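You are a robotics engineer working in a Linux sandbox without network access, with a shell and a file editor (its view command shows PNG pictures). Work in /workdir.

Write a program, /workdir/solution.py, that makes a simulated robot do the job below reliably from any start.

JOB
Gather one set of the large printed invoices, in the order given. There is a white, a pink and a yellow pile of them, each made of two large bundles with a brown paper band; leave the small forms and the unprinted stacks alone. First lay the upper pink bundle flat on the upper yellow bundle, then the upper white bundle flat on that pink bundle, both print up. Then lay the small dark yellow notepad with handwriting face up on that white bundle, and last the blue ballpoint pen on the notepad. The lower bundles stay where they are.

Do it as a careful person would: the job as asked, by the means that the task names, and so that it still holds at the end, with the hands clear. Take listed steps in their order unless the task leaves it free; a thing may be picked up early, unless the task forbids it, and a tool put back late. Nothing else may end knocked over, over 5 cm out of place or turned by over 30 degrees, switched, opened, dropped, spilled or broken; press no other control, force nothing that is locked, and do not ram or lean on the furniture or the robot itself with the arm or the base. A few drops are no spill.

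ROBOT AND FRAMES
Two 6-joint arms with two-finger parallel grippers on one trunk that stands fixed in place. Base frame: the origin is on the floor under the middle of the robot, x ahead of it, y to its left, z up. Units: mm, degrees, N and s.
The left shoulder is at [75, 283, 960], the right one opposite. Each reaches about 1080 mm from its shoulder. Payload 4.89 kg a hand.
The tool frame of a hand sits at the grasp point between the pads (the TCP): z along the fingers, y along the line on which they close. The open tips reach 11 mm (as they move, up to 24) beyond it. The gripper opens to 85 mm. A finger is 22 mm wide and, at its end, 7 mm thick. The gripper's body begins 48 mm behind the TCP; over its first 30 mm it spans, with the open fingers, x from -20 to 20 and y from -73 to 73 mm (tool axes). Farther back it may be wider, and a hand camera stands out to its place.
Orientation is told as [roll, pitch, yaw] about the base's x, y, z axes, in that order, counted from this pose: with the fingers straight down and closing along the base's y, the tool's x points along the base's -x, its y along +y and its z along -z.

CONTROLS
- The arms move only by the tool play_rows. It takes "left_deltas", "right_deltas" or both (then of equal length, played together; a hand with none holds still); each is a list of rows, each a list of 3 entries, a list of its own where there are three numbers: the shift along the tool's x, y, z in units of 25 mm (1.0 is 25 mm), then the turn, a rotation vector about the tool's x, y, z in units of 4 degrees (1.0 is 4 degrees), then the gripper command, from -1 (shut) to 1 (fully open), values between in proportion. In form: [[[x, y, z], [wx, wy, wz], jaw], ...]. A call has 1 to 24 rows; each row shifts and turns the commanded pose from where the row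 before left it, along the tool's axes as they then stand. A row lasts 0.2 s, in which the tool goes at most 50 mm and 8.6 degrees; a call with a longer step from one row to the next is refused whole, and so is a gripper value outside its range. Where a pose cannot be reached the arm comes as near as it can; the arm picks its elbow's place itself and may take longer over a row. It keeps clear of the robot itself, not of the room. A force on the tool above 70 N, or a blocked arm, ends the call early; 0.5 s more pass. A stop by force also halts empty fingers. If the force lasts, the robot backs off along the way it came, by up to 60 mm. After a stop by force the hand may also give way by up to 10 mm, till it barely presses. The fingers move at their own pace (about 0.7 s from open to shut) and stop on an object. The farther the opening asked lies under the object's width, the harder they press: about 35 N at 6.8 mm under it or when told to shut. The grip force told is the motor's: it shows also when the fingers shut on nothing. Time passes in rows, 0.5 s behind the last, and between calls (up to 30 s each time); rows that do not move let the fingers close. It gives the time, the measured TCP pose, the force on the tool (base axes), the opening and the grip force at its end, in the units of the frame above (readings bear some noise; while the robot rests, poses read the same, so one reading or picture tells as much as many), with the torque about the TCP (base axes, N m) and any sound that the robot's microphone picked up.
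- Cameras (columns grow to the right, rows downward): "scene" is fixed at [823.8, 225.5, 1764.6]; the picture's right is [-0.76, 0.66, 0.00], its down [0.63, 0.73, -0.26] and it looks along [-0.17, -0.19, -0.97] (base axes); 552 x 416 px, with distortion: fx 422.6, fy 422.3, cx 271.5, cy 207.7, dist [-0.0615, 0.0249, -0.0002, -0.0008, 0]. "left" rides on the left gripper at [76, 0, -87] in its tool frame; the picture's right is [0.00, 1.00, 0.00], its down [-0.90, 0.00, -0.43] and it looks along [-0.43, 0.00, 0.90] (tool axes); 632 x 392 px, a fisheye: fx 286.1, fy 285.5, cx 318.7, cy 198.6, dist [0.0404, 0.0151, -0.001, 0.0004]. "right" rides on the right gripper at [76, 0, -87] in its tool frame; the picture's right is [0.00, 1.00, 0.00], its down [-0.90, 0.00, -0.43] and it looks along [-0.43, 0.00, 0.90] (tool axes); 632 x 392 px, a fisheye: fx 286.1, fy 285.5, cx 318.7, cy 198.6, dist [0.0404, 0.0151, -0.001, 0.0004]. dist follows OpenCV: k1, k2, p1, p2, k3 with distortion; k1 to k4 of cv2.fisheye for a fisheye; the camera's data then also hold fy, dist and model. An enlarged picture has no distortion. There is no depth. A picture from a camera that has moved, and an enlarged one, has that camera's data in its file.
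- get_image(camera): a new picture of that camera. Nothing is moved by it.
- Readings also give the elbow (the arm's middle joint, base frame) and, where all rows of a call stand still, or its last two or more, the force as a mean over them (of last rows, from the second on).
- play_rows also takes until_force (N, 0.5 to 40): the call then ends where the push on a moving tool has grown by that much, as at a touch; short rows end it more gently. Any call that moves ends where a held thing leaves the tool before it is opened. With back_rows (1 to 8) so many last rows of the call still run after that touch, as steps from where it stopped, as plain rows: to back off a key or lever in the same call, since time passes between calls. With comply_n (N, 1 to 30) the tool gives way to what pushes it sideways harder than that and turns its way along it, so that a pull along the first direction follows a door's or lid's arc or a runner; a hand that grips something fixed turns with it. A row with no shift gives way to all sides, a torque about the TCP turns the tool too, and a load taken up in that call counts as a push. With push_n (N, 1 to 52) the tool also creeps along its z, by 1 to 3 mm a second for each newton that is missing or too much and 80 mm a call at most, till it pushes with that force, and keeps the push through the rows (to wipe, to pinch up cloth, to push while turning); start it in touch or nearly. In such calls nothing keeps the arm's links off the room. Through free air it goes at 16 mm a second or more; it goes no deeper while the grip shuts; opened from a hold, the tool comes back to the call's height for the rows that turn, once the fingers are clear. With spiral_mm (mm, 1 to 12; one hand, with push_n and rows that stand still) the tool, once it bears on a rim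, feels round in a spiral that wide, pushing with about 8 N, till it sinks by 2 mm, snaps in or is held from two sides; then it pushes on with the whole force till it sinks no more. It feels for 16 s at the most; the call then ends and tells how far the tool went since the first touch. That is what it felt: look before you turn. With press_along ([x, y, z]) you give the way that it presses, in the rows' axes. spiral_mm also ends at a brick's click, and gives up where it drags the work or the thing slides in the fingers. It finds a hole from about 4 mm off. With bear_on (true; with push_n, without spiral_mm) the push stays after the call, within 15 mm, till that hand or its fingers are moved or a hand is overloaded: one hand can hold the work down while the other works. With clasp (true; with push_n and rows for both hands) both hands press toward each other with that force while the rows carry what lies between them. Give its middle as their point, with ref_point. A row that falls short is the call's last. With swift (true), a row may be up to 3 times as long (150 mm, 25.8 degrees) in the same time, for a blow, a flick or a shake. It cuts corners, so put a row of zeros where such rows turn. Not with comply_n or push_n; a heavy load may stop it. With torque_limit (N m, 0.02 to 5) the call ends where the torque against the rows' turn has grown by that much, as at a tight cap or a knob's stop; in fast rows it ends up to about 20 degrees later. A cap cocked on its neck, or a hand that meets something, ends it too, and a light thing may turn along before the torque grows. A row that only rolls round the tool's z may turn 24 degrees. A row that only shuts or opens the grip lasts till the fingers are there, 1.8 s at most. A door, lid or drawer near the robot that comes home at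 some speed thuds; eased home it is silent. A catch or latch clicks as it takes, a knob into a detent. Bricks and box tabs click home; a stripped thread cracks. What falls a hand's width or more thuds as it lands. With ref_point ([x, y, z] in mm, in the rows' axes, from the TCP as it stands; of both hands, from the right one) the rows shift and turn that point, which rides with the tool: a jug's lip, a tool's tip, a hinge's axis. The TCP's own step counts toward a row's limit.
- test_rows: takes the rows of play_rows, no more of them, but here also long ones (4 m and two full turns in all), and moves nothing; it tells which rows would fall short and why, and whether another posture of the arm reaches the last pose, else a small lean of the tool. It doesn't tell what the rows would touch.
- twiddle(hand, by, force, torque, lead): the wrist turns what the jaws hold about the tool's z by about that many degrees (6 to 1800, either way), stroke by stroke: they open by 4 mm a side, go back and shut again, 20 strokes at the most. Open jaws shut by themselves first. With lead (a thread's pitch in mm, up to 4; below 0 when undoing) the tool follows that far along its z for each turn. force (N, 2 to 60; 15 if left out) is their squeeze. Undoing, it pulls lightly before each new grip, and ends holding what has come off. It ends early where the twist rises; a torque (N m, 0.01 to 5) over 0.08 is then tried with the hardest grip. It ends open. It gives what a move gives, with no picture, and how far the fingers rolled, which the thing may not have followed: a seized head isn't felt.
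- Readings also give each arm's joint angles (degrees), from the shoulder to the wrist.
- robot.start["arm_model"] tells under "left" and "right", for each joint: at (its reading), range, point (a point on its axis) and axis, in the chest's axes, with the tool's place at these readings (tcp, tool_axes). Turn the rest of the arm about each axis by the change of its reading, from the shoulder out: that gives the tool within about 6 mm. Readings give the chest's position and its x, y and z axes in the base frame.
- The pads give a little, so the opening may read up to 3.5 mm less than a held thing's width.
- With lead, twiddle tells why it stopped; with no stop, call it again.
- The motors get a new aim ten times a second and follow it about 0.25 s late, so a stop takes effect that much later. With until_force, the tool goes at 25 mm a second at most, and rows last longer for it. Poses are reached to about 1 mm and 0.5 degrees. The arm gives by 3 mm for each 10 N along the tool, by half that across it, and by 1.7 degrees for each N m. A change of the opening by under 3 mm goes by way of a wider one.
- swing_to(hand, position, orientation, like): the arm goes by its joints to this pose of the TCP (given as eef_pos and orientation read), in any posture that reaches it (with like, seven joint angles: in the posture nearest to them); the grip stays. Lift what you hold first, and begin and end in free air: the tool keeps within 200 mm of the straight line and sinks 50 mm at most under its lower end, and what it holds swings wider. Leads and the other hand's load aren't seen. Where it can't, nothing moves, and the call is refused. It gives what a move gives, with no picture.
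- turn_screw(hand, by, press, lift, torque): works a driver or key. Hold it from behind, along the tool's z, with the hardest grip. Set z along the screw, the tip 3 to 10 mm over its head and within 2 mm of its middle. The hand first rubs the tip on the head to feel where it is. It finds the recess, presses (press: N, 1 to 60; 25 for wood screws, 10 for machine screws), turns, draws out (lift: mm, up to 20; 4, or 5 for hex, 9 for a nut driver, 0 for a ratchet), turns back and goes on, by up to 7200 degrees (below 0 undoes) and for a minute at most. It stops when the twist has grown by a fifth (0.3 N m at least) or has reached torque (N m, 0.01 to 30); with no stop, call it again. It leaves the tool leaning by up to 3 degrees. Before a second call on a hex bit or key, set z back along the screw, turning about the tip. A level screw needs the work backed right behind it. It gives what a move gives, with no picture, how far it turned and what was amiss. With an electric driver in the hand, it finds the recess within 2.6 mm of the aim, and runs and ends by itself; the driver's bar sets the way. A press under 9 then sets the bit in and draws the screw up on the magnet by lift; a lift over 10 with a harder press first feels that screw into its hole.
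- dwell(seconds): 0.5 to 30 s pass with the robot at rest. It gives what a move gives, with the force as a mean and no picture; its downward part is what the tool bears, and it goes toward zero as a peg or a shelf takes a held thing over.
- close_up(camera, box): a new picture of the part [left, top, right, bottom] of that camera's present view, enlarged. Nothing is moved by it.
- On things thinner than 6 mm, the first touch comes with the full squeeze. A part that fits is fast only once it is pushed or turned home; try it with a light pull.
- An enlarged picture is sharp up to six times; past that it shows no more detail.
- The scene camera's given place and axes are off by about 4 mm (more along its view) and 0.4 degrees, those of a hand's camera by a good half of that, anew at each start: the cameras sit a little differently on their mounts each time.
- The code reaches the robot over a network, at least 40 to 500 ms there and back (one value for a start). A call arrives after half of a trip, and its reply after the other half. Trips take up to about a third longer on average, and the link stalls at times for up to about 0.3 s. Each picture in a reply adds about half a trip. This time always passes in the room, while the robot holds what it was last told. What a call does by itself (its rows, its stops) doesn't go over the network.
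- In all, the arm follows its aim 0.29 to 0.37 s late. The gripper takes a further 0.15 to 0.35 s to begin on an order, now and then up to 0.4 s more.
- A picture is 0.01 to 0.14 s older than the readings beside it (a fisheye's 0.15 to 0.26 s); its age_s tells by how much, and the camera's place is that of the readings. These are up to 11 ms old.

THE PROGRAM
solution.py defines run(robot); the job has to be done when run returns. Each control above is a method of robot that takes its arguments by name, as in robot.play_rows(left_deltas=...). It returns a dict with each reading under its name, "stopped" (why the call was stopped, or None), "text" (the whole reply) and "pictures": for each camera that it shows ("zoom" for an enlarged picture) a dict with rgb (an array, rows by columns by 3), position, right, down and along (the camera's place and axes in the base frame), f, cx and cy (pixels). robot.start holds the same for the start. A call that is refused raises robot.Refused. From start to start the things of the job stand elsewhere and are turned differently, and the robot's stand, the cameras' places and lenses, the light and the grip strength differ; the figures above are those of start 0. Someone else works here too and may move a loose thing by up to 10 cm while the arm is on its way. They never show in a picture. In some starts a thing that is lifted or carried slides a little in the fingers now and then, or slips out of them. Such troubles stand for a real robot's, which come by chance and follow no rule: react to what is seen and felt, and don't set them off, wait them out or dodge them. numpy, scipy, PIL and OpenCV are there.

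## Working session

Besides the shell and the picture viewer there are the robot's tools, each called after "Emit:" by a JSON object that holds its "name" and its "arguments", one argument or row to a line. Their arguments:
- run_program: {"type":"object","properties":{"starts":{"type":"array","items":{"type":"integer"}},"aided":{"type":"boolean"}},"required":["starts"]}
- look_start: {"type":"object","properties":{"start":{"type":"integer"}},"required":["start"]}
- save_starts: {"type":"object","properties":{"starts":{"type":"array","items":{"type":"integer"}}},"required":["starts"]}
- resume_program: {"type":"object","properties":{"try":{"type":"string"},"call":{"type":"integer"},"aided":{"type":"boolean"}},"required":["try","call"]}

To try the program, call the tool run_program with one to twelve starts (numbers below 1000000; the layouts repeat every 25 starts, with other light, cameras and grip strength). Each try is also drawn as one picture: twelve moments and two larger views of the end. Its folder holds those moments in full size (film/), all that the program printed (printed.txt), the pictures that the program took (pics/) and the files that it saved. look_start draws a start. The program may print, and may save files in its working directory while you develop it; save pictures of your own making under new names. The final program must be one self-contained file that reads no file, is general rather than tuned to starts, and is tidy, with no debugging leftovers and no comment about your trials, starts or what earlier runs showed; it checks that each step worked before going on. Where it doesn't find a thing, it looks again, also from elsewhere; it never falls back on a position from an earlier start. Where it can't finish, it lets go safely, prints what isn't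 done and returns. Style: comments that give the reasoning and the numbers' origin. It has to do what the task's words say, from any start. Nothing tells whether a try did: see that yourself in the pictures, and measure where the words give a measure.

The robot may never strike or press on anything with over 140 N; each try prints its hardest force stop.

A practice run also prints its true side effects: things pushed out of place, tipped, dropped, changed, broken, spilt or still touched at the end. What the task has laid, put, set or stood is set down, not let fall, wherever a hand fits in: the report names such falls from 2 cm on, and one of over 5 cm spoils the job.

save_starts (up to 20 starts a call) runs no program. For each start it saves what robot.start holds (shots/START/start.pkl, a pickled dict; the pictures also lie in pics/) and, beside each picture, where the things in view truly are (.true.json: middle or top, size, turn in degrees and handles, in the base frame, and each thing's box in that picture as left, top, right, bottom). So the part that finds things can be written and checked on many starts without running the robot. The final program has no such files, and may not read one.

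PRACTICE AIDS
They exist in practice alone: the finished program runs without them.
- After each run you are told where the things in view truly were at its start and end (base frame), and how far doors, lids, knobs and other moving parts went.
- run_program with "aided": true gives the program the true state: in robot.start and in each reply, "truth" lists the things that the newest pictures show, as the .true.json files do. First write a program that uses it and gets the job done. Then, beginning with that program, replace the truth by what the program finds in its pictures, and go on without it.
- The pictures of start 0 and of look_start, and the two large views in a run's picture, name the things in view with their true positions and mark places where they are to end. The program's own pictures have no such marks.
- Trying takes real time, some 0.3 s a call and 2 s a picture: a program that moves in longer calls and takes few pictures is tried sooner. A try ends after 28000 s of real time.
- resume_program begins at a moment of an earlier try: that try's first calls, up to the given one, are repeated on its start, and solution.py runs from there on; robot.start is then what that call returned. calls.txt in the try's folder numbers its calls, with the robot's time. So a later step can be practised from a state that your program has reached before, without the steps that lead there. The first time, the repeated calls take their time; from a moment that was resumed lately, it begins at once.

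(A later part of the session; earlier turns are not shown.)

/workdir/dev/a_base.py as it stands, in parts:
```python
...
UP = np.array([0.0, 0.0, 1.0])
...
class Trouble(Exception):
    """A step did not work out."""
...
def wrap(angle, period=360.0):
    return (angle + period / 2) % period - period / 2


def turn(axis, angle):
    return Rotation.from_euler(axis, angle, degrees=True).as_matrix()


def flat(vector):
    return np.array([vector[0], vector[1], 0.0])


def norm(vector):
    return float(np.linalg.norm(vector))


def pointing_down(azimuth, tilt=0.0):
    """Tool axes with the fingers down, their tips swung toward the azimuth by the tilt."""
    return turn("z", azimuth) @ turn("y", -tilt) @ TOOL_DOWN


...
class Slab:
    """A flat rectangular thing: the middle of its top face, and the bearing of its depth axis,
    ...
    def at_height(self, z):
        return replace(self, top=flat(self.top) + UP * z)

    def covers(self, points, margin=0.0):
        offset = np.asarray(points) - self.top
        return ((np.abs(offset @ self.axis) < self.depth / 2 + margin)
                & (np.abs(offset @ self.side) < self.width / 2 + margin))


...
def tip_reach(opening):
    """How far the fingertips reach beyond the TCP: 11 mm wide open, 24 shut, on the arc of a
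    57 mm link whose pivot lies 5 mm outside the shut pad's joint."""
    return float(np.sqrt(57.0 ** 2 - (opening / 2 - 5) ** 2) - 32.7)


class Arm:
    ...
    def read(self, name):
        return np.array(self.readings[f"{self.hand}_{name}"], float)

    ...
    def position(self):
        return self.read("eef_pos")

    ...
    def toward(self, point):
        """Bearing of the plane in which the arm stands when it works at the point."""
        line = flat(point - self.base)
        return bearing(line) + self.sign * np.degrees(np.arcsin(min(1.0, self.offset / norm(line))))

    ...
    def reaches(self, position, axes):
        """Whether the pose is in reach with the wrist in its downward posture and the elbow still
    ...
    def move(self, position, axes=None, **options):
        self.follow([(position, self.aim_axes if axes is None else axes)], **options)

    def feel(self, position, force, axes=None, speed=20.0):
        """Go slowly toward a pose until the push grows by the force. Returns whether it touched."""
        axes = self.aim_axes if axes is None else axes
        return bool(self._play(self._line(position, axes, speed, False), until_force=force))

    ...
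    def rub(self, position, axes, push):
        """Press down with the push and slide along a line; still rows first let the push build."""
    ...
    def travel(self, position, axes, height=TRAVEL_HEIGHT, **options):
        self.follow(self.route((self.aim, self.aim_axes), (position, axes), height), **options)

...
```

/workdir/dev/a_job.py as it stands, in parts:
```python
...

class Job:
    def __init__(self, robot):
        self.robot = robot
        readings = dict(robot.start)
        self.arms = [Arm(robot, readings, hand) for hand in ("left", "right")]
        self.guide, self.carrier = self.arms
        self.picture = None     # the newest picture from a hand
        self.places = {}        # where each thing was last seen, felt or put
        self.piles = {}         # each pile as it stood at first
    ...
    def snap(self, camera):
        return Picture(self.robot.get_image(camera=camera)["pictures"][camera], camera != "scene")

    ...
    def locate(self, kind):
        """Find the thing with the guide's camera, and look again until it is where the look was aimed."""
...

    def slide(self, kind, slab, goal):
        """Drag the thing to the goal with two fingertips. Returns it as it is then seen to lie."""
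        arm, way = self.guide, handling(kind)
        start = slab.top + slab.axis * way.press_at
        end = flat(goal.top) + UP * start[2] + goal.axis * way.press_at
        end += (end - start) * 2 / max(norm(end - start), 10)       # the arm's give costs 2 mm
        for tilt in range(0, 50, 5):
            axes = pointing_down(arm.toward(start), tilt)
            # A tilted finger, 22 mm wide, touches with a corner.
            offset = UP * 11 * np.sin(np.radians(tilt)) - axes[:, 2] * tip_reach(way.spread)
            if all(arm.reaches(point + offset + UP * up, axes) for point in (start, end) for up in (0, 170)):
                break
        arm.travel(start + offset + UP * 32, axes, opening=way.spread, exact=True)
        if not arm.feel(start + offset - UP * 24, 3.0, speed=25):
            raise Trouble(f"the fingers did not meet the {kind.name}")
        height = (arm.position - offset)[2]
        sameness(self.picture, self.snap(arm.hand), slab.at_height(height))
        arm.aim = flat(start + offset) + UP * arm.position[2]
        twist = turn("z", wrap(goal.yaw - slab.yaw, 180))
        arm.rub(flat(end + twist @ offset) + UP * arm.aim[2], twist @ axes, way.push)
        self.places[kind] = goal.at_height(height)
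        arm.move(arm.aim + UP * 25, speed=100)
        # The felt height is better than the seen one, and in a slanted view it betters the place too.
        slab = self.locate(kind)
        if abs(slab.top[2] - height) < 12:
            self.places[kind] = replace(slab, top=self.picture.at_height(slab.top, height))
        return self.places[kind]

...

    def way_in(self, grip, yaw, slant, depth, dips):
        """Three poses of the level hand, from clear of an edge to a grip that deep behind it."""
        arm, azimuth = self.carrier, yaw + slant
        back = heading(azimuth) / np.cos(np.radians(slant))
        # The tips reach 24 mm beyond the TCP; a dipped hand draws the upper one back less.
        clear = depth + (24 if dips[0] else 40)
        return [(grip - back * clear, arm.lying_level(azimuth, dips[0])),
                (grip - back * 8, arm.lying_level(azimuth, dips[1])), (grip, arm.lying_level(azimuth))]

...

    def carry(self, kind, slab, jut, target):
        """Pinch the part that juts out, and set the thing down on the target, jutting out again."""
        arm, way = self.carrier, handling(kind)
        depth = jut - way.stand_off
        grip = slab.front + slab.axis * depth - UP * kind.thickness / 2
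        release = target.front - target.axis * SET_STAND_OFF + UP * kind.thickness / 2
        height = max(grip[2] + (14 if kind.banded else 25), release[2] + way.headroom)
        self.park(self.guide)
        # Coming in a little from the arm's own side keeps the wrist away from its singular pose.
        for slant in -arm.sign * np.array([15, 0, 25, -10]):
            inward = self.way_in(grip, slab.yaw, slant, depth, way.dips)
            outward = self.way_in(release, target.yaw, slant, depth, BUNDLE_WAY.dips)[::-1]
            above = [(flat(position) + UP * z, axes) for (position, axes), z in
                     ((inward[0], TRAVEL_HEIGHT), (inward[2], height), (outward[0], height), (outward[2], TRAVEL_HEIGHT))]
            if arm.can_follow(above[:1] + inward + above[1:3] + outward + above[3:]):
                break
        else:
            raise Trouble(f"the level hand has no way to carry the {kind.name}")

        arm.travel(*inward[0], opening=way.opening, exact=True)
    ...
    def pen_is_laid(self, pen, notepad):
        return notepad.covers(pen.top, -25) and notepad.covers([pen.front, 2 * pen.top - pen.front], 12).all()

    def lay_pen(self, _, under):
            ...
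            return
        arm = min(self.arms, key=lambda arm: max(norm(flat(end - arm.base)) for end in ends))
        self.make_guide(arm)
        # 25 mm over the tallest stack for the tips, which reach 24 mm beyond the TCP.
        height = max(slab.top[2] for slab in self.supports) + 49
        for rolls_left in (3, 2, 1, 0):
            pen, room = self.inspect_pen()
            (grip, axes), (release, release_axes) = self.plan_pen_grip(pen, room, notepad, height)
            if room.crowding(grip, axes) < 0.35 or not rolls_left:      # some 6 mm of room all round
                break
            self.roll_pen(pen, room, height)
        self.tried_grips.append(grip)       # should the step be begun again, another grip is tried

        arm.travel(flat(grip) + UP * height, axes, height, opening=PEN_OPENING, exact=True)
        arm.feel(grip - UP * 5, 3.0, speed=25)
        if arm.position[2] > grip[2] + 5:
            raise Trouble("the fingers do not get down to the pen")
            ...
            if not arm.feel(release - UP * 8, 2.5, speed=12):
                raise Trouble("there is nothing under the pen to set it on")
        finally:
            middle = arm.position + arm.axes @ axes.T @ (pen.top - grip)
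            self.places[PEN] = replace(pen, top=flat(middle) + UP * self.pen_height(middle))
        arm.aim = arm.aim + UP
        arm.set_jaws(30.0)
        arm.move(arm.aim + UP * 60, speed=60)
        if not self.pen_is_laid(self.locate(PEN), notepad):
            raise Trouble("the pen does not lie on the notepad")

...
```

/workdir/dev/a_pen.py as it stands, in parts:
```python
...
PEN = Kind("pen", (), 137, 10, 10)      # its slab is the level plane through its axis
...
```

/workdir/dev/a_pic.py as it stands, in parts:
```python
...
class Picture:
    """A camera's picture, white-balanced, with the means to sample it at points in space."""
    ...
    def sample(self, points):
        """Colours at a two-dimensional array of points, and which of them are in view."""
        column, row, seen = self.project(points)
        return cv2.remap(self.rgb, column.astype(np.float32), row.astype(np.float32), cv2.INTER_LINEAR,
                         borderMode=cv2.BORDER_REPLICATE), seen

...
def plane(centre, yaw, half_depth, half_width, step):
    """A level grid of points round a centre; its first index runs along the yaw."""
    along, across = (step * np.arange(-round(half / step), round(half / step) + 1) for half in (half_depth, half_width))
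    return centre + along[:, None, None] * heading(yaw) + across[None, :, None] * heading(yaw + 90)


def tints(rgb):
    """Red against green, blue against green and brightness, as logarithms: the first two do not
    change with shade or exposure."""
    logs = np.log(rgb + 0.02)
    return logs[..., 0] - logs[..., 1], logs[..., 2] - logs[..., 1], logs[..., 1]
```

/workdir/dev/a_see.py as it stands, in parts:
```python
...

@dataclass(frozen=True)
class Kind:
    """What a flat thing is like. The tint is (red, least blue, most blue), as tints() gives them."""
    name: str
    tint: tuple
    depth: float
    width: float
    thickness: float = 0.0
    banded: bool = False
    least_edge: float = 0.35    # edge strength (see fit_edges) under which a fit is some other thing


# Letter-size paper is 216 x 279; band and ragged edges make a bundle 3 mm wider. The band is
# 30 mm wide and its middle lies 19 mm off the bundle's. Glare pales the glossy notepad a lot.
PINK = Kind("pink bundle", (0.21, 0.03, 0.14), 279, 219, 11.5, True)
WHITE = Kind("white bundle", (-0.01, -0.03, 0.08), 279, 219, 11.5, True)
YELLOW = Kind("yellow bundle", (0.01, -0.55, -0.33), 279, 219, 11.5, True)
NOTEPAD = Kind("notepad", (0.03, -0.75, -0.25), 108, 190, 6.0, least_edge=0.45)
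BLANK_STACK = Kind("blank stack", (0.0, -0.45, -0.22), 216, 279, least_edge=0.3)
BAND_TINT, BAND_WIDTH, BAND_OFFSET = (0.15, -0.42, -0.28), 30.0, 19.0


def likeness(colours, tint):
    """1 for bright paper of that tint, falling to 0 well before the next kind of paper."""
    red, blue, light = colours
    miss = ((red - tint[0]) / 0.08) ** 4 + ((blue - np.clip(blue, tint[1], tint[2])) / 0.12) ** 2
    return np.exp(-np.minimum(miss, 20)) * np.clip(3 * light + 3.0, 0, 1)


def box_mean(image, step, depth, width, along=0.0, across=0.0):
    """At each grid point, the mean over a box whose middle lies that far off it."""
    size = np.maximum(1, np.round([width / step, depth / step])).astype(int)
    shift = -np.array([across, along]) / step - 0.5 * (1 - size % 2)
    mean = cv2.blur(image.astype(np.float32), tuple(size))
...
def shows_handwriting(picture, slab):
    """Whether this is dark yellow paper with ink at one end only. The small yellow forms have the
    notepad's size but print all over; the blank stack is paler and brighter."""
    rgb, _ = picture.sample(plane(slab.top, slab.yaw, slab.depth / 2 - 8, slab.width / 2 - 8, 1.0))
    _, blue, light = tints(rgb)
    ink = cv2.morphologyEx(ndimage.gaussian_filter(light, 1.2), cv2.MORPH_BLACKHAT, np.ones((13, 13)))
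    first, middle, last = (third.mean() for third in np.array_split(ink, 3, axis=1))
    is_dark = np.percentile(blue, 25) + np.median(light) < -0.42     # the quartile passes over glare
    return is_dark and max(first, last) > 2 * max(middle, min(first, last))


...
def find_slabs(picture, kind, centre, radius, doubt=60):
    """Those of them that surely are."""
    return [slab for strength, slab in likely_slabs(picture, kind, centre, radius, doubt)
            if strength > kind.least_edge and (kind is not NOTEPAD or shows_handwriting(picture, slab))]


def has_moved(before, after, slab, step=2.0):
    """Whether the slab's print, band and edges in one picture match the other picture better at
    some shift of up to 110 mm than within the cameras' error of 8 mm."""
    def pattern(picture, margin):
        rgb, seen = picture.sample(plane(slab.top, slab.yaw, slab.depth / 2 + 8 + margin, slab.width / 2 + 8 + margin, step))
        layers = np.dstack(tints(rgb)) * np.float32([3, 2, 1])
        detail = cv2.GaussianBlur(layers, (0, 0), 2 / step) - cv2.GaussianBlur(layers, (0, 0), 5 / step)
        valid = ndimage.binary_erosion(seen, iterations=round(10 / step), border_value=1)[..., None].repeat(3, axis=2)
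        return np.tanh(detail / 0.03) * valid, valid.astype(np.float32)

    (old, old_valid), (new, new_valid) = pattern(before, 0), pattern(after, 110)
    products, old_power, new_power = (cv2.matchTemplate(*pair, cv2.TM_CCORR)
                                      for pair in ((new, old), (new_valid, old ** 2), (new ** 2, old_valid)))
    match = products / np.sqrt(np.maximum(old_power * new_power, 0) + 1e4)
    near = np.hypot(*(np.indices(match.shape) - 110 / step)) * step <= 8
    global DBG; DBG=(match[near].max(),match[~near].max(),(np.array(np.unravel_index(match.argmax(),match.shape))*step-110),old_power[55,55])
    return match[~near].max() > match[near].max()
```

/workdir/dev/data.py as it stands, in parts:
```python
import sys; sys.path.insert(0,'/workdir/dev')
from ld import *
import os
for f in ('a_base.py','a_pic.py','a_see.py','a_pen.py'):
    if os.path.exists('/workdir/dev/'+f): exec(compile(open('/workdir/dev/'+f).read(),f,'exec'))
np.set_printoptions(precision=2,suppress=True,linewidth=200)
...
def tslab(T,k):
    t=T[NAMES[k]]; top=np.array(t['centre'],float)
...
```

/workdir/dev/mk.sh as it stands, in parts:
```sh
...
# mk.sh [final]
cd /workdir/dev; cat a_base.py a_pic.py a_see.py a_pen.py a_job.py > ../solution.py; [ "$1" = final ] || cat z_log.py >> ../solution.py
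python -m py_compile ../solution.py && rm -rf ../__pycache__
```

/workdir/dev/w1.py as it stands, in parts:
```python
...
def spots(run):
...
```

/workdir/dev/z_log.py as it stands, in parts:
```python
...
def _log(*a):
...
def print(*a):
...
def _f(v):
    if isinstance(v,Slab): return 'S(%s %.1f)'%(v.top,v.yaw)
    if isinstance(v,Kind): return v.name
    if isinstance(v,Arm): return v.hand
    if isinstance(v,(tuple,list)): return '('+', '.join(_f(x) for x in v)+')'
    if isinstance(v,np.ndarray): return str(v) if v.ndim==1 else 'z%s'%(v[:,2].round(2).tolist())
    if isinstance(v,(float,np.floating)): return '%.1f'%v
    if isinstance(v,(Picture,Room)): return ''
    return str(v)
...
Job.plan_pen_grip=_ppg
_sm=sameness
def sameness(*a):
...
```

```bash
cd /workdir/dev; python - <<'E'
s=open('a_see.py').read()
s=s[:s.index("def has_moved(")]+'''def has_moved(before, after, slab, step=2.0):
    """Whether the slab's print, band and edges in one picture match a later picture clearly better
    at some shift of up to 110 mm than within the cameras' error of 8 mm."""
    def pattern(picture, margin):
        rgb, seen = picture.sample(plane(slab.top, slab.yaw, slab.depth / 2 + margin, slab.width / 2 + margin, step))
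        layers = np.dstack(tints(rgb)) * np.float32([3, 2, 1])
        detail = cv2.GaussianBlur(layers, (0, 0), 2 / step) - cv2.GaussianBlur(layers, (0, 0), 5 / step)
        valid = np.dstack([ndimage.binary_erosion(seen, iterations=round(10 / step), border_value=1)] * 3)
        return np.tanh(detail / 0.03) * valid, valid.astype(np.float32)

    (old, old_valid), (new, new_valid) = pattern(before, 8), pattern(after, 118)
    products, old_power, new_power = (cv2.matchTemplate(*pair, cv2.TM_CCORR)
                                      for pair in ((new, old), (new_valid, old ** 2), (new ** 2, old_valid)))
    match = products / np.sqrt(np.maximum(old_power * new_power, 0) + 1e4)      # small overlaps count less
    near = np.hypot(*(np.indices(match.shape) - 110 / step)) * step <= 8
    return match[~near].max() > match[near].max() + 0.04
'''
s=s.replace('''    notepad's size but print all over; the blank stack is paler and brighter."""''','''    notepad's size but print all over; the blank stack is paler and brighter. What is not yellowish
    at all, like a pen that lies on it, is left out."""''')
s=s.replace('''    first, middle, last = (third''','''    ink *= ~ndimage.binary_dilation(ndimage.gaussian_filter(blue, 1.2) > -0.1, iterations=8)
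    first, middle, last = (third''')
open('a_see.py','w').write(s)

s=open('a_job.py').read()
old=s[s.index("@dataclass(frozen=True)\nclass Handling"):s.index("class Job:")]
new='''@dataclass(frozen=True)
class Handling:
    """How a flat thing is looked at and slid."""
    view: float         # camera distance at which it fills the part of the picture above the fingers
    push: float         # fingertip push that drags it but not what lies under it
    spread: float       # opening for sliding: wide enough to steer it, narrow enough to stay on it
    press_at: float     # how far behind its middle to press, so that it cannot tip over the edge
    jut: float          # how far it is slid out; its middle stays well behind the edge


def handling(kind):
    if kind.banded:
        return Handling(view=450, push=12, spread=85, press_at=0, jut=78)
    return Handling(view=330, push=6, spread=50, press_at=15, jut=40)


@dataclass(frozen=True)
class Approach:
    """How the level hand comes up to the edge over which a thing juts out."""
    stand_off: float    # TCP before that edge at the pinch, to keep the lower finger off what is below
    opening: float      # opening on the way in
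    dips: tuple         # nose-down angles on the way in; they keep the wrist off the robot's stand
    lift: float         # how far the thing is lifted at least
    headroom: float     # carrying height over the place where it goes


# The piles lie at the table's edge, so the hand stays in front of them and can carry low.
AT_A_PILE = Approach(stand_off=44, opening=50, dips=(28, 20), lift=14, headroom=14)
# Farther back the whole hand, some 50 mm in radius, must pass over them.
BEHIND_THE_PILES = Approach(stand_off=37, opening=24, dips=(0, 0), lift=25, headroom=65)


'''
s=s.replace(old,new)
old=s[s.index("    def slide(self"):s.index("    def way_in(")]
new='''    def slide(self, kind, slab, goal, seen_twice=False):
        """Drag the thing toward the goal with two fingertips. Returns it as it is then seen to lie."""
        arm, way = self.guide, handling(kind)
        start = slab.top + slab.axis * way.press_at
        end = flat(goal.top) + UP * start[2] + goal.axis * way.press_at
        end += (end - start) * 2 / max(norm(end - start), 10)       # the arm's give costs 2 mm
        for tilt in range(0, 50, 5):
            axes = pointing_down(arm.toward(start), tilt)
            # A tilted finger, 22 mm wide, touches with a corner.
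            offset = UP * 11 * np.sin(np.radians(tilt)) - axes[:, 2] * tip_reach(way.spread)
            if all(arm.reaches(point + offset + UP * up, axes) for point in (start, end) for up in (0, 170)):
                break
        arm.travel(start + offset + UP * 32, axes, opening=way.spread, exact=True)
        if not arm.feel(start + offset - UP * 24, 3.0, speed=25):
            raise Trouble(f"the fingers did not meet the {kind.name}")
        height = (arm.position - offset)[2]
        # If it has been moved since the look, the planned stroke might drag it over the edge.
        if not seen_twice and has_moved(self.picture, self.snap(arm.hand), slab.at_height(height)):
            arm.move(arm.aim + UP * 25, speed=100)
            seen = self.locate(kind)
            return self.slide(kind, seen, goal, seen_twice=norm(flat(seen.top - slab.top)) < 10)
        arm.aim = flat(start + offset) + UP * arm.position[2]
        twist = turn("z", wrap(goal.yaw - slab.yaw, 180))
        arm.rub(flat(end + twist @ offset) + UP * arm.aim[2], twist @ axes, way.push)
        self.places[kind] = goal.at_height(height)
        arm.move(arm.aim + UP * 25, speed=100)
        # The felt height is better than the seen one, and in a slanted view it betters the place too.
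        slab = self.locate(kind)
        if abs(slab.top[2] - height) < 12:
            self.places[kind] = replace(slab, top=self.picture.at_height(slab.top, height))
        return self.places[kind]

    def support_of(self, kind, slab):
        """What the thing lies on, over whose front edge it can be made to jut out, and the approach."""
        if kind is NOTEPAD:
            for stack in find_slabs(self.picture, BLANK_STACK, slab.top - UP * kind.thickness, 190, 0):
                if stack.covers(slab.top):
                    return stack, BEHIND_THE_PILES
        pile = min(self.piles.values(), key=lambda pile: norm(flat(pile.top - slab.top)))
        # A thing that has slipped from the hand may lie across the gap between two piles.
        if not replace(pile, width=pile.width + 80).covers(slab.top):
            raise Trouble(f"the {kind.name} lies where no finger can get under it")
        return pile, AT_A_PILE

    def slide_out(self, kind, slab):
        """Make the thing jut out toward the robot. Returns it, how far it juts out, and the approach."""
        way, (support, _) = handling(kind), self.support_of(kind, slab)
        for _ in range(4):
            # Square to the edge, and within the support's width.
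            play = (support.width - kind.width) / 2 + 5
            aside = np.clip((slab.top - support.top) @ support.side, -play, play)
            top = support.front + support.side * aside + support.axis * (kind.depth / 2 - way.jut)
            slab = self.slide(kind, slab, replace(slab, top=top, yaw=support.yaw))
            support, approach = self.support_of(kind, slab)
            jut = (support.front - slab.front) @ support.axis
            if abs(jut - way.jut) < 0.12 * way.jut and abs(wrap(slab.yaw - support.yaw, 180)) < 4:
                lower = support.at_height(slab.top[2] - kind.thickness)
                if not any(other.covers(lower.top) for other in self.supports):
                    self.supports.append(lower)
                    self.left_behind += [lower] * kind.banded
                return slab, jut, approach
        raise Trouble(f"the {kind.name} does not slide out")

'''
s=s.replace(old,new)
s=s.replace('''    def carry(self, kind, slab, jut, target):''','''    def carry(self, kind, slab, jut, way, target):''')
s=s.replace("        arm, way = self.carrier, handling(kind)\n        depth = jut","        arm = self.carrier\n        depth = jut")
s=s.replace("grip[2] + (14 if kind.banded else 25)","grip[2] + way.lift").replace("BUNDLE_WAY.dips","AT_A_PILE.dips")
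s=s.replace("< 0.35 or not rolls_left:      # some 6 mm of room all round","< 0.3 or not rolls_left:       # 6 mm of room at the least")
s=s.replace("if not self.pen_is_laid(self.locate(PEN), notepad):","if not self.pen_is_laid(self.locate(PEN), self.locate(under)):")
open('a_job.py','w').write(s)
s=open('z_log.py').read()
s=s[:s.index('_sm=sameness')]+'''_hm=has_moved
def has_moved(*a):
    r=_hm(*a); _log('has_moved',r); return r
'''
s=s.replace("    if isinstance(v,(Picture,Room)): return ''","    if isinstance(v,(Picture,Room,Approach)): return ''")
open('z_log.py','w').write(s)
E
cat > w6.py <<'E'
from w1 import *
# handwriting test with the pen lying on the notepad, and on all earlier true sightings
bad=0;n=0
for run in ['013_start%d'%i for i in range(40,48)]+['012_start7','012_start10']:
    S=spots(run); pad=[s for s in S if s[1]=='notepad' and s[4]]
    last=S[-1]; P=Picture(pic(run,last[0]),True)
    print(run,[s.top.round(0) for s in find_slabs(P,NOTEPAD,pad[-1][4][0],190)],pad[-1][4][0],[int(shows_handwriting(Picture(pic(run,s[0]),'scene' not in s[0]),Slab(s[4][0],s[4][1],108,190))) for s in pad])
E
python w6.py
```

```text
013_start40 [array([ 735., -215.,  811.])] [ 733.8 -215.7  811.4] [1, 1, 1, 1, 1]
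013_start41 [array([ 733., -258.,  809.])] [ 745.6 -261.5  811.8] [1, 1, 1, 1, 1]
013_start42 [array([ 679., -313.,  814.])] [ 690.4 -314.   811.5] [1, 1, 1, 1, 1]
013_start43 [array([ 682., -224.,  811.])] [ 682.  -223.2  810.6] [1, 1, 1, 1, 1, 1, 1]
013_start44 [array([ 688., -260.,  811.])] [ 687.1 -263.6  814.8] [0, 1, 1, 1, 1, 1]
013_start45 [array([ 686., -220.,  814.])] [ 686.  -219.9  814.5] [1, 1, 1, 1, 1]
013_start46 [array([ 689., -264.,  810.])] [ 689.6 -259.8  811.6] [1, 1, 1, 1, 1]
013_start47 [array([ 690., -218.,  809.])] [ 690.4 -218.6  808.6] [1, 1, 1, 1, 1, 1, 1]
012_start7 [array([ 748., -315.,  810.])] [ 745.  -316.4  809.9] [1, 1, 1, 1, 1]
012_start10 [array([ 742., -212.,  810.])] [ 741.7 -212.6  809.6] [1, 1, 1, 1, 1]
```

```bash
cd /workdir && cat dev/mk.sh && wc -l dev/a_*.py dev/z_log.py && ls runs | tail -20
```

```text
#!/bin/bash
# mk.sh [final]
cd /workdir/dev; cat a_base.py a_pic.py a_see.py a_pen.py a_job.py > ../solution.py; [ "$1" = final ] || cat z_log.py >> ../solution.py
python -m py_compile ../solution.py && rm -rf ../__pycache__
  264 dev/a_base.py
  466 dev/a_job.py
   98 dev/a_pen.py
   68 dev/a_pic.py
  178 dev/a_see.py
   49 dev/z_log.py
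 1123 total
011_start7
012_start10
012_start2
012_start7
013_start40
013_start41
013_start42
013_start43
013_start44
013_start45
013_start46
013_start47
014_start13
014_start18
014_start20
014_start31
014_start35
014_start9
015_start9
016_start9
```

```bash
cd /workdir && cat dev/a_base.py dev/a_pic.py
```

```text
"""Gather one set of invoices: pink on yellow, white on pink, notepad on white, pen on notepad.

A bundle (letter size) and the notepad are far wider than the gripper and lie flat, so they are
moved the way a person does it with one hand: two fingertips slide the top one until it juts out
over the edge of its pile, a level hand pinches the part that juts out, carries it low and sets
it down jutting out again (the lower finger needs that room), and the fingertips slide it home.
One arm, the guide, points down: it looks and slides. The other, the carrier, lies level.
All lengths are in mm, angles in degrees, forces in N, in the robot's base frame.
"""
from dataclasses import dataclass, replace
from itertools import product

import cv2
import numpy as np
from scipy import ndimage
from scipy.optimize import least_squares
from scipy.spatial.transform import Rotation

UP = np.array([0.0, 0.0, 1.0])
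TOOL_DOWN = np.diag([-1.0, 1.0, -1.0])      # tool axes at orientation [0, 0, 0]
CAMERA_ON_HAND = np.array([76.0, 0.0, -87.0])
WORK_MIDDLE = np.array([780.0, 0.0, 800.0])  # where both arms reach on a desk; pictures give the true heights
TRAVEL_HEIGHT = 930.0                        # a TCP this high clears stacks of paper on a desk


class Trouble(Exception):
    """A step did not work out."""


# ---------------------------------------------------------------- geometry

def heading(angle):
    return np.array([np.cos(np.radians(angle)), np.sin(np.radians(angle)), 0.0])


def bearing(vector):
    return float(np.degrees(np.arctan2(vector[1], vector[0])))


def wrap(angle, period=360.0):
    return (angle + period / 2) % period - period / 2


def turn(axis, angle):
    return Rotation.from_euler(axis, angle, degrees=True).as_matrix()


def flat(vector):
    return np.array([vector[0], vector[1], 0.0])


def norm(vector):
    return float(np.linalg.norm(vector))


def pointing_down(azimuth, tilt=0.0):
    """Tool axes with the fingers down, their tips swung toward the azimuth by the tilt."""
    return turn("z", azimuth) @ turn("y", -tilt) @ TOOL_DOWN


@dataclass
class Slab:
    """A flat rectangular thing: the middle of its top face, and the bearing of its depth axis,
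    which is the axis that points away from the robot when the thing lies as wanted."""
    top: np.ndarray
    yaw: float
    depth: float
    width: float

    @property
    def axis(self):
        return heading(self.yaw)

    @property
    def side(self):
        return heading(self.yaw + 90)

    @property
    def front(self):
        """The middle of the edge that faces the robot."""
        return self.top - self.axis * self.depth / 2

    def at_height(self, z):
        return replace(self, top=flat(self.top) + UP * z)

    def covers(self, points, margin=0.0):
        offset = np.asarray(points) - self.top
        return ((np.abs(offset @ self.axis) < self.depth / 2 + margin)
                & (np.abs(offset @ self.side) < self.width / 2 + margin))


# ---------------------------------------------------------------- arms

def tip_reach(opening):
    """How far the fingertips reach beyond the TCP: 11 mm wide open, 24 shut, on the arc of a
    57 mm link whose pivot lies 5 mm outside the shut pad's joint."""
    return float(np.sqrt(57.0 ** 2 - (opening / 2 - 5) ** 2) - 32.7)


class Arm:
    """One arm. Rows go on from the commanded pose, not the measured one, so that pose is kept."""

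    def __init__(self, robot, readings, hand):
        self.robot, self.readings, self.hand = robot, readings, hand
        self.sign = 1.0 if hand == "left" else -1.0
        self.opening = 85.0
        self.is_level = False
        model = robot.start["arm_model"][hand]
        joints, axes = np.array(model["point"]), np.array(model["axis"])
        self.base = joints[0] + robot.start["chest position"]
        in_plane = lambda v: norm(v - axes[1] * (v @ axes[1]))
        self.span = in_plane(joints[3] - joints[1]) + in_plane(joints[4] - joints[3])
        self.offset = abs((joints[5] - joints[0]) @ axes[1])
        self.wrist_link = abs((joints[6] - joints[5]) @ axes[5])
        self.hand_length = abs((model["tcp"] - joints[5]) @ axes[6])
        self.adopt()

    def read(self, name):
        return np.array(self.readings[f"{self.hand}_{name}"], float)

    @property
    def position(self):
        return self.read("eef_pos")

    @property
    def axes(self):
        return Rotation.from_euler("xyz", self.read("orientation"), degrees=True).as_matrix() @ TOOL_DOWN

    def adopt(self):
        """Take the measured pose as the commanded one, as the robot does after a stop."""
        self.aim, self.aim_axes = self.position, self.axes

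    def toward(self, point):
        """Bearing of the plane in which the arm stands when it works at the point."""
        line = flat(point - self.base)
        return bearing(line) + self.sign * np.degrees(np.arcsin(min(1.0, self.offset / norm(line))))

    def roll(self, position, axes):
        """How far a hand that points down is turned out of the arm's plane."""
        return wrap(bearing(axes[:, 1]) - 90 - self.toward(position))

    def reaches(self, position, axes):
        """Whether the pose is in reach with the wrist in its downward posture and the elbow still
        bent by some 25 degrees (97.5 % of the span), short of which the arm tracks badly. The
        last joint turns 175 degrees either way."""
        wrist = position - axes[:, 2] * self.hand_length
        normal = heading(self.toward(wrist) + 90)
        link = np.cross(axes[:, 2], normal)
        inner = wrist - self.wrist_link * link / norm(link) - self.base
        return norm(inner - normal * (inner @ normal)) < 0.975 * self.span and abs(self.roll(position, axes)) < 145

    def _rows(self, poses):
        rows, position, axes = [], self.aim, self.aim_axes
        for new_position, new_axes in poses:
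            shift = axes.T @ (new_position - position) / 25
            twist = Rotation.from_matrix(axes.T @ new_axes).as_rotvec(degrees=True) / 4
            rows.append([shift.tolist(), twist.tolist(), float(self.opening / 42.5 - 1)])
            position, axes = new_position, new_axes
        return rows

    def _line(self, position, axes, speed, eased, start=None):
        """Poses 0.2 s apart on a straight line; eased ones start and end slowly."""
        origin, origin_axes = start or (self.aim, self.aim_axes)
        twist = Rotation.from_matrix(origin_axes.T @ axes).as_rotvec()
        seconds = max(norm(position - origin) / speed, np.degrees(norm(twist)) / min(40.0, speed / 2))
        count = max(1, int(np.ceil(seconds / 0.2)))
        steps = np.r_[0.5, np.ones(count - 1), 0.5] if eased else np.ones(count)
        return [(origin + (position - origin) * part,
                 origin_axes @ Rotation.from_rotvec(twist * part).as_matrix())
                for part in np.cumsum(steps) / steps.sum()]

    def _play(self, poses, **options):
        """Play poses, 24 to a call. Returns why the robot stopped early, or None."""
        for first in range(0, len(poses), 24):
            part = poses[first:first + 24]
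            reply = self.robot.play_rows(**{f"{self.hand}_deltas": self._rows(part)}, **options)
            self.readings.update(reply)
            self.aim, self.aim_axes = part[-1]
            if reply["stopped"]:
                self.adopt()
                return reply["stopped"]
        return None

    def follow(self, poses, opening=None, speed=240.0, exact=False):
        """Go through free air by straight lines from pose to pose, and check the arrival."""
        if opening is not None:
            self.opening = opening
        path = [(self.aim, self.aim_axes)]
        for position, axes in poses:
            path += self._line(position, axes, speed, True, path[-1])
        goal = path[-1]
        stopped = self._play(path[1:] + [goal] * 2)
        if not stopped and (0 if exact else 6) < norm(self.position - goal[0]) < 25:
            self.adopt()        # take out what is left between the aim and the true pose
            stopped = self._play([goal] * 2)
        if stopped or norm(self.position - goal[0]) > 8:
            self.adopt()
            raise Trouble(f"the {self.hand} hand did not get to {np.round(goal[0])} ({stopped or 'out of reach'})")

    def move(self, position, axes=None, **options):
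        self.follow([(position, self.aim_axes if axes is None else axes)], **options)

    def feel(self, position, force, axes=None, speed=20.0):
        """Go slowly toward a pose until the push grows by the force. Returns whether it touched."""
        axes = self.aim_axes if axes is None else axes
        return bool(self._play(self._line(position, axes, speed, False), until_force=force))

    def rest(self, rows=4):
        """Stand still. The force that comes with this is a mean, not a single reading."""
        self._play([(self.aim, self.aim_axes)] * rows)
        return self.read("force")

    def set_jaws(self, opening):
        """Open or shut on the spot: 0.75 s at most to begin, 0.7 s to travel."""
        self.opening = opening
        self.rest(6)
        return float(self.read("grip_width"))

    def rub(self, position, axes, push):
        """Press down with the push and slide along a line; still rows first let the push build."""
        poses = self._line(position, axes, 35.0, True)
        while poses:
            part, poses = poses[:19], poses[19:]
            self._play([(self.aim, self.aim_axes)] * 3 + part + [part[-1]] * 2,
                       push_n=push, press_along=(self.aim_axes.T @ -UP).tolist())
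        self.aim = flat(self.aim) + UP * self.position[2]

    def route(self, origin, goal, height):
        """The poses that lead from one pose to another: up to the height, over, and down."""
        (start, start_axes), (end, end_axes) = origin, goal
        if norm(flat(end - start)) < 30 and norm(end_axes - start_axes) < 0.3:
            return [goal]
        height = max(height, min(start[2], end[2]))
        stops = [(flat(start) + UP * height, start_axes)] if start[2] < height - 1 else []
        twist = self.roll(*goal) - self.roll(*origin)
        if not self.is_level and abs(twist) > 130:
            # The short way round may pass the last joint's limit, so turn by halves. Halfway the
            # hand may lean any way, which is in reach up to some 700 mm from the shoulder.
            middle = flat(start + end) / 2 + UP * height
            middle -= heading(self.toward(middle)) * max(0.0, norm(flat(middle - self.base)) - 700)
            stops.append((middle, turn("z", twist / 2 + self.toward(middle) - self.toward(start)) @ start_axes))
        if end[2] < height - 1:
            stops.append((flat(end) + UP * height, end_axes))
        return stops + [goal]

    def travel(self, position, axes, height=TRAVEL_HEIGHT, **options):
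        self.follow(self.route((self.aim, self.aim_axes), (position, axes), height), **options)

    def can_follow(self, poses):
        return "fall short" not in self.robot.test_rows(**{f"{self.hand}_deltas": self._rows(poses)})["text"]

    def swing(self, position, axes, like):
        """Change the arm's posture on the way to a pose."""
        orientation = Rotation.from_matrix(axes @ TOOL_DOWN.T).as_euler("xyz", degrees=True)
        try:
            self.readings.update(self.robot.swing_to(
                hand=self.hand, position=position.tolist(), orientation=orientation.tolist(), like=like))
        except self.robot.Refused as refusal:
            raise Trouble(f"the {self.hand} arm cannot change its posture: {refusal}")
        self.adopt()

    def lying_level(self, azimuth, dip=0.0):
        """Tool axes with the jaws closing vertically and the camera toward the robot's middle."""
        return turn("z", azimuth) @ turn("y", dip - 90) @ turn("z", 90 * self.sign) @ TOOL_DOWN


# ---------------------------------------------------------------- pictures

class Picture:
    """A camera's picture, white-balanced, with the means to sample it at points in space."""

    def __init__(self, data, on_hand):
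        self.data, self.on_hand = data, on_hand
        self.position = np.array(data["position"], float)
        self.frame = np.array([data["right"], data["down"], data["along"]], float)
        # The table and the white paper are the commonest bright and nearly grey colour of any
        # view, so that colour is made white. What is brighter still is cut off at the level where
        # the first channel clips, which keeps overexposed paper white too.
        rgb = np.asarray(data["rgb"], np.float32) / 255
        red, blue, light = tints(rgb[::2, ::2].reshape(-1, 3))
        counts, edges, _ = np.histogram2d(red, blue, 31, [[-0.155, 0.155]] * 2, weights=np.exp(3 * light))
        peak = np.unravel_index(ndimage.gaussian_filter(counts, 2.0).argmax(), counts.shape)
        gains = np.exp([-edges[peak[0]] - 0.005, 0.0, -edges[peak[1]] - 0.005]).astype(np.float32)
        self.rgb = np.minimum(rgb * gains, gains.min()) / np.float32(np.percentile(np.exp(light), 85))

    def project(self, points):
        """Columns and rows of points, and whether the camera has them in view."""
        x, y, z = np.moveaxis((points - self.position) @ self.frame.T, -1, 0)
        x, y = x / np.maximum(z, 1.0), y / np.maximum(z, 1.0)
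        radius = np.hypot(x, y) + 1e-9
        k, model = self.data.get("dist"), self.data.get("model")
        u, v = x, y
        if model == "fisheye":
            angle = np.arctan(radius)
            scale = angle * np.polyval([k[3], k[2], k[1], k[0], 1], angle ** 2) / radius
            u, v = x * scale, y * scale
        elif k is not None:
            scale = np.polyval([k[4], k[1], k[0], 1], radius ** 2)
            u = x * scale + 2 * k[2] * x * y + k[3] * (radius ** 2 + 2 * x * x)
            v = y * scale + 2 * k[3] * x * y + k[2] * (radius ** 2 + 2 * y * y)
        column = self.data["f"] * u + self.data["cx"]
        row = self.data.get("fy", self.data["f"]) * v + self.data["cy"]
        rows, columns = self.rgb.shape[:2]
        seen = (z > 1) & (radius < 1.6) & (column > 1) & (column < columns - 2) & (row > 1) & (row < rows - 2)
        if self.on_hand:
            # The open fingers fill the view from 7 degrees below its axis on, but for the gap
            # between them (from the camera's place on the hand and the fingers' size).
            seen &= (y < 0.12) | ((np.abs(x) < 0.29) & (y < 0.6))
        return column, row, seen

    def sample(self, points):
        """Colours at a two-dimensional array of points, and which of them are in view."""
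        column, row, seen = self.project(points)
        return cv2.remap(self.rgb, column.astype(np.float32), row.astype(np.float32), cv2.INTER_LINEAR,
                         borderMode=cv2.BORDER_REPLICATE), seen

    def at_height(self, points, z):
        """Where the lines of sight through points meet the height z."""
        return self.position + (points - self.position) * (self.position[2] - z) / (self.position[2] - points[..., 2:])


def plane(centre, yaw, half_depth, half_width, step):
    """A level grid of points round a centre; its first index runs along the yaw."""
    along, across = (step * np.arange(-round(half / step), round(half / step) + 1) for half in (half_depth, half_width))
    return centre + along[:, None, None] * heading(yaw) + across[None, :, None] * heading(yaw + 90)


def tints(rgb):
    """Red against green, blue against green and brightness, as logarithms: the first two do not
    change with shade or exposure."""
    logs = np.log(rgb + 0.02)
    return logs[..., 0] - logs[..., 1], logs[..., 2] - logs[..., 1], logs[..., 1]
```

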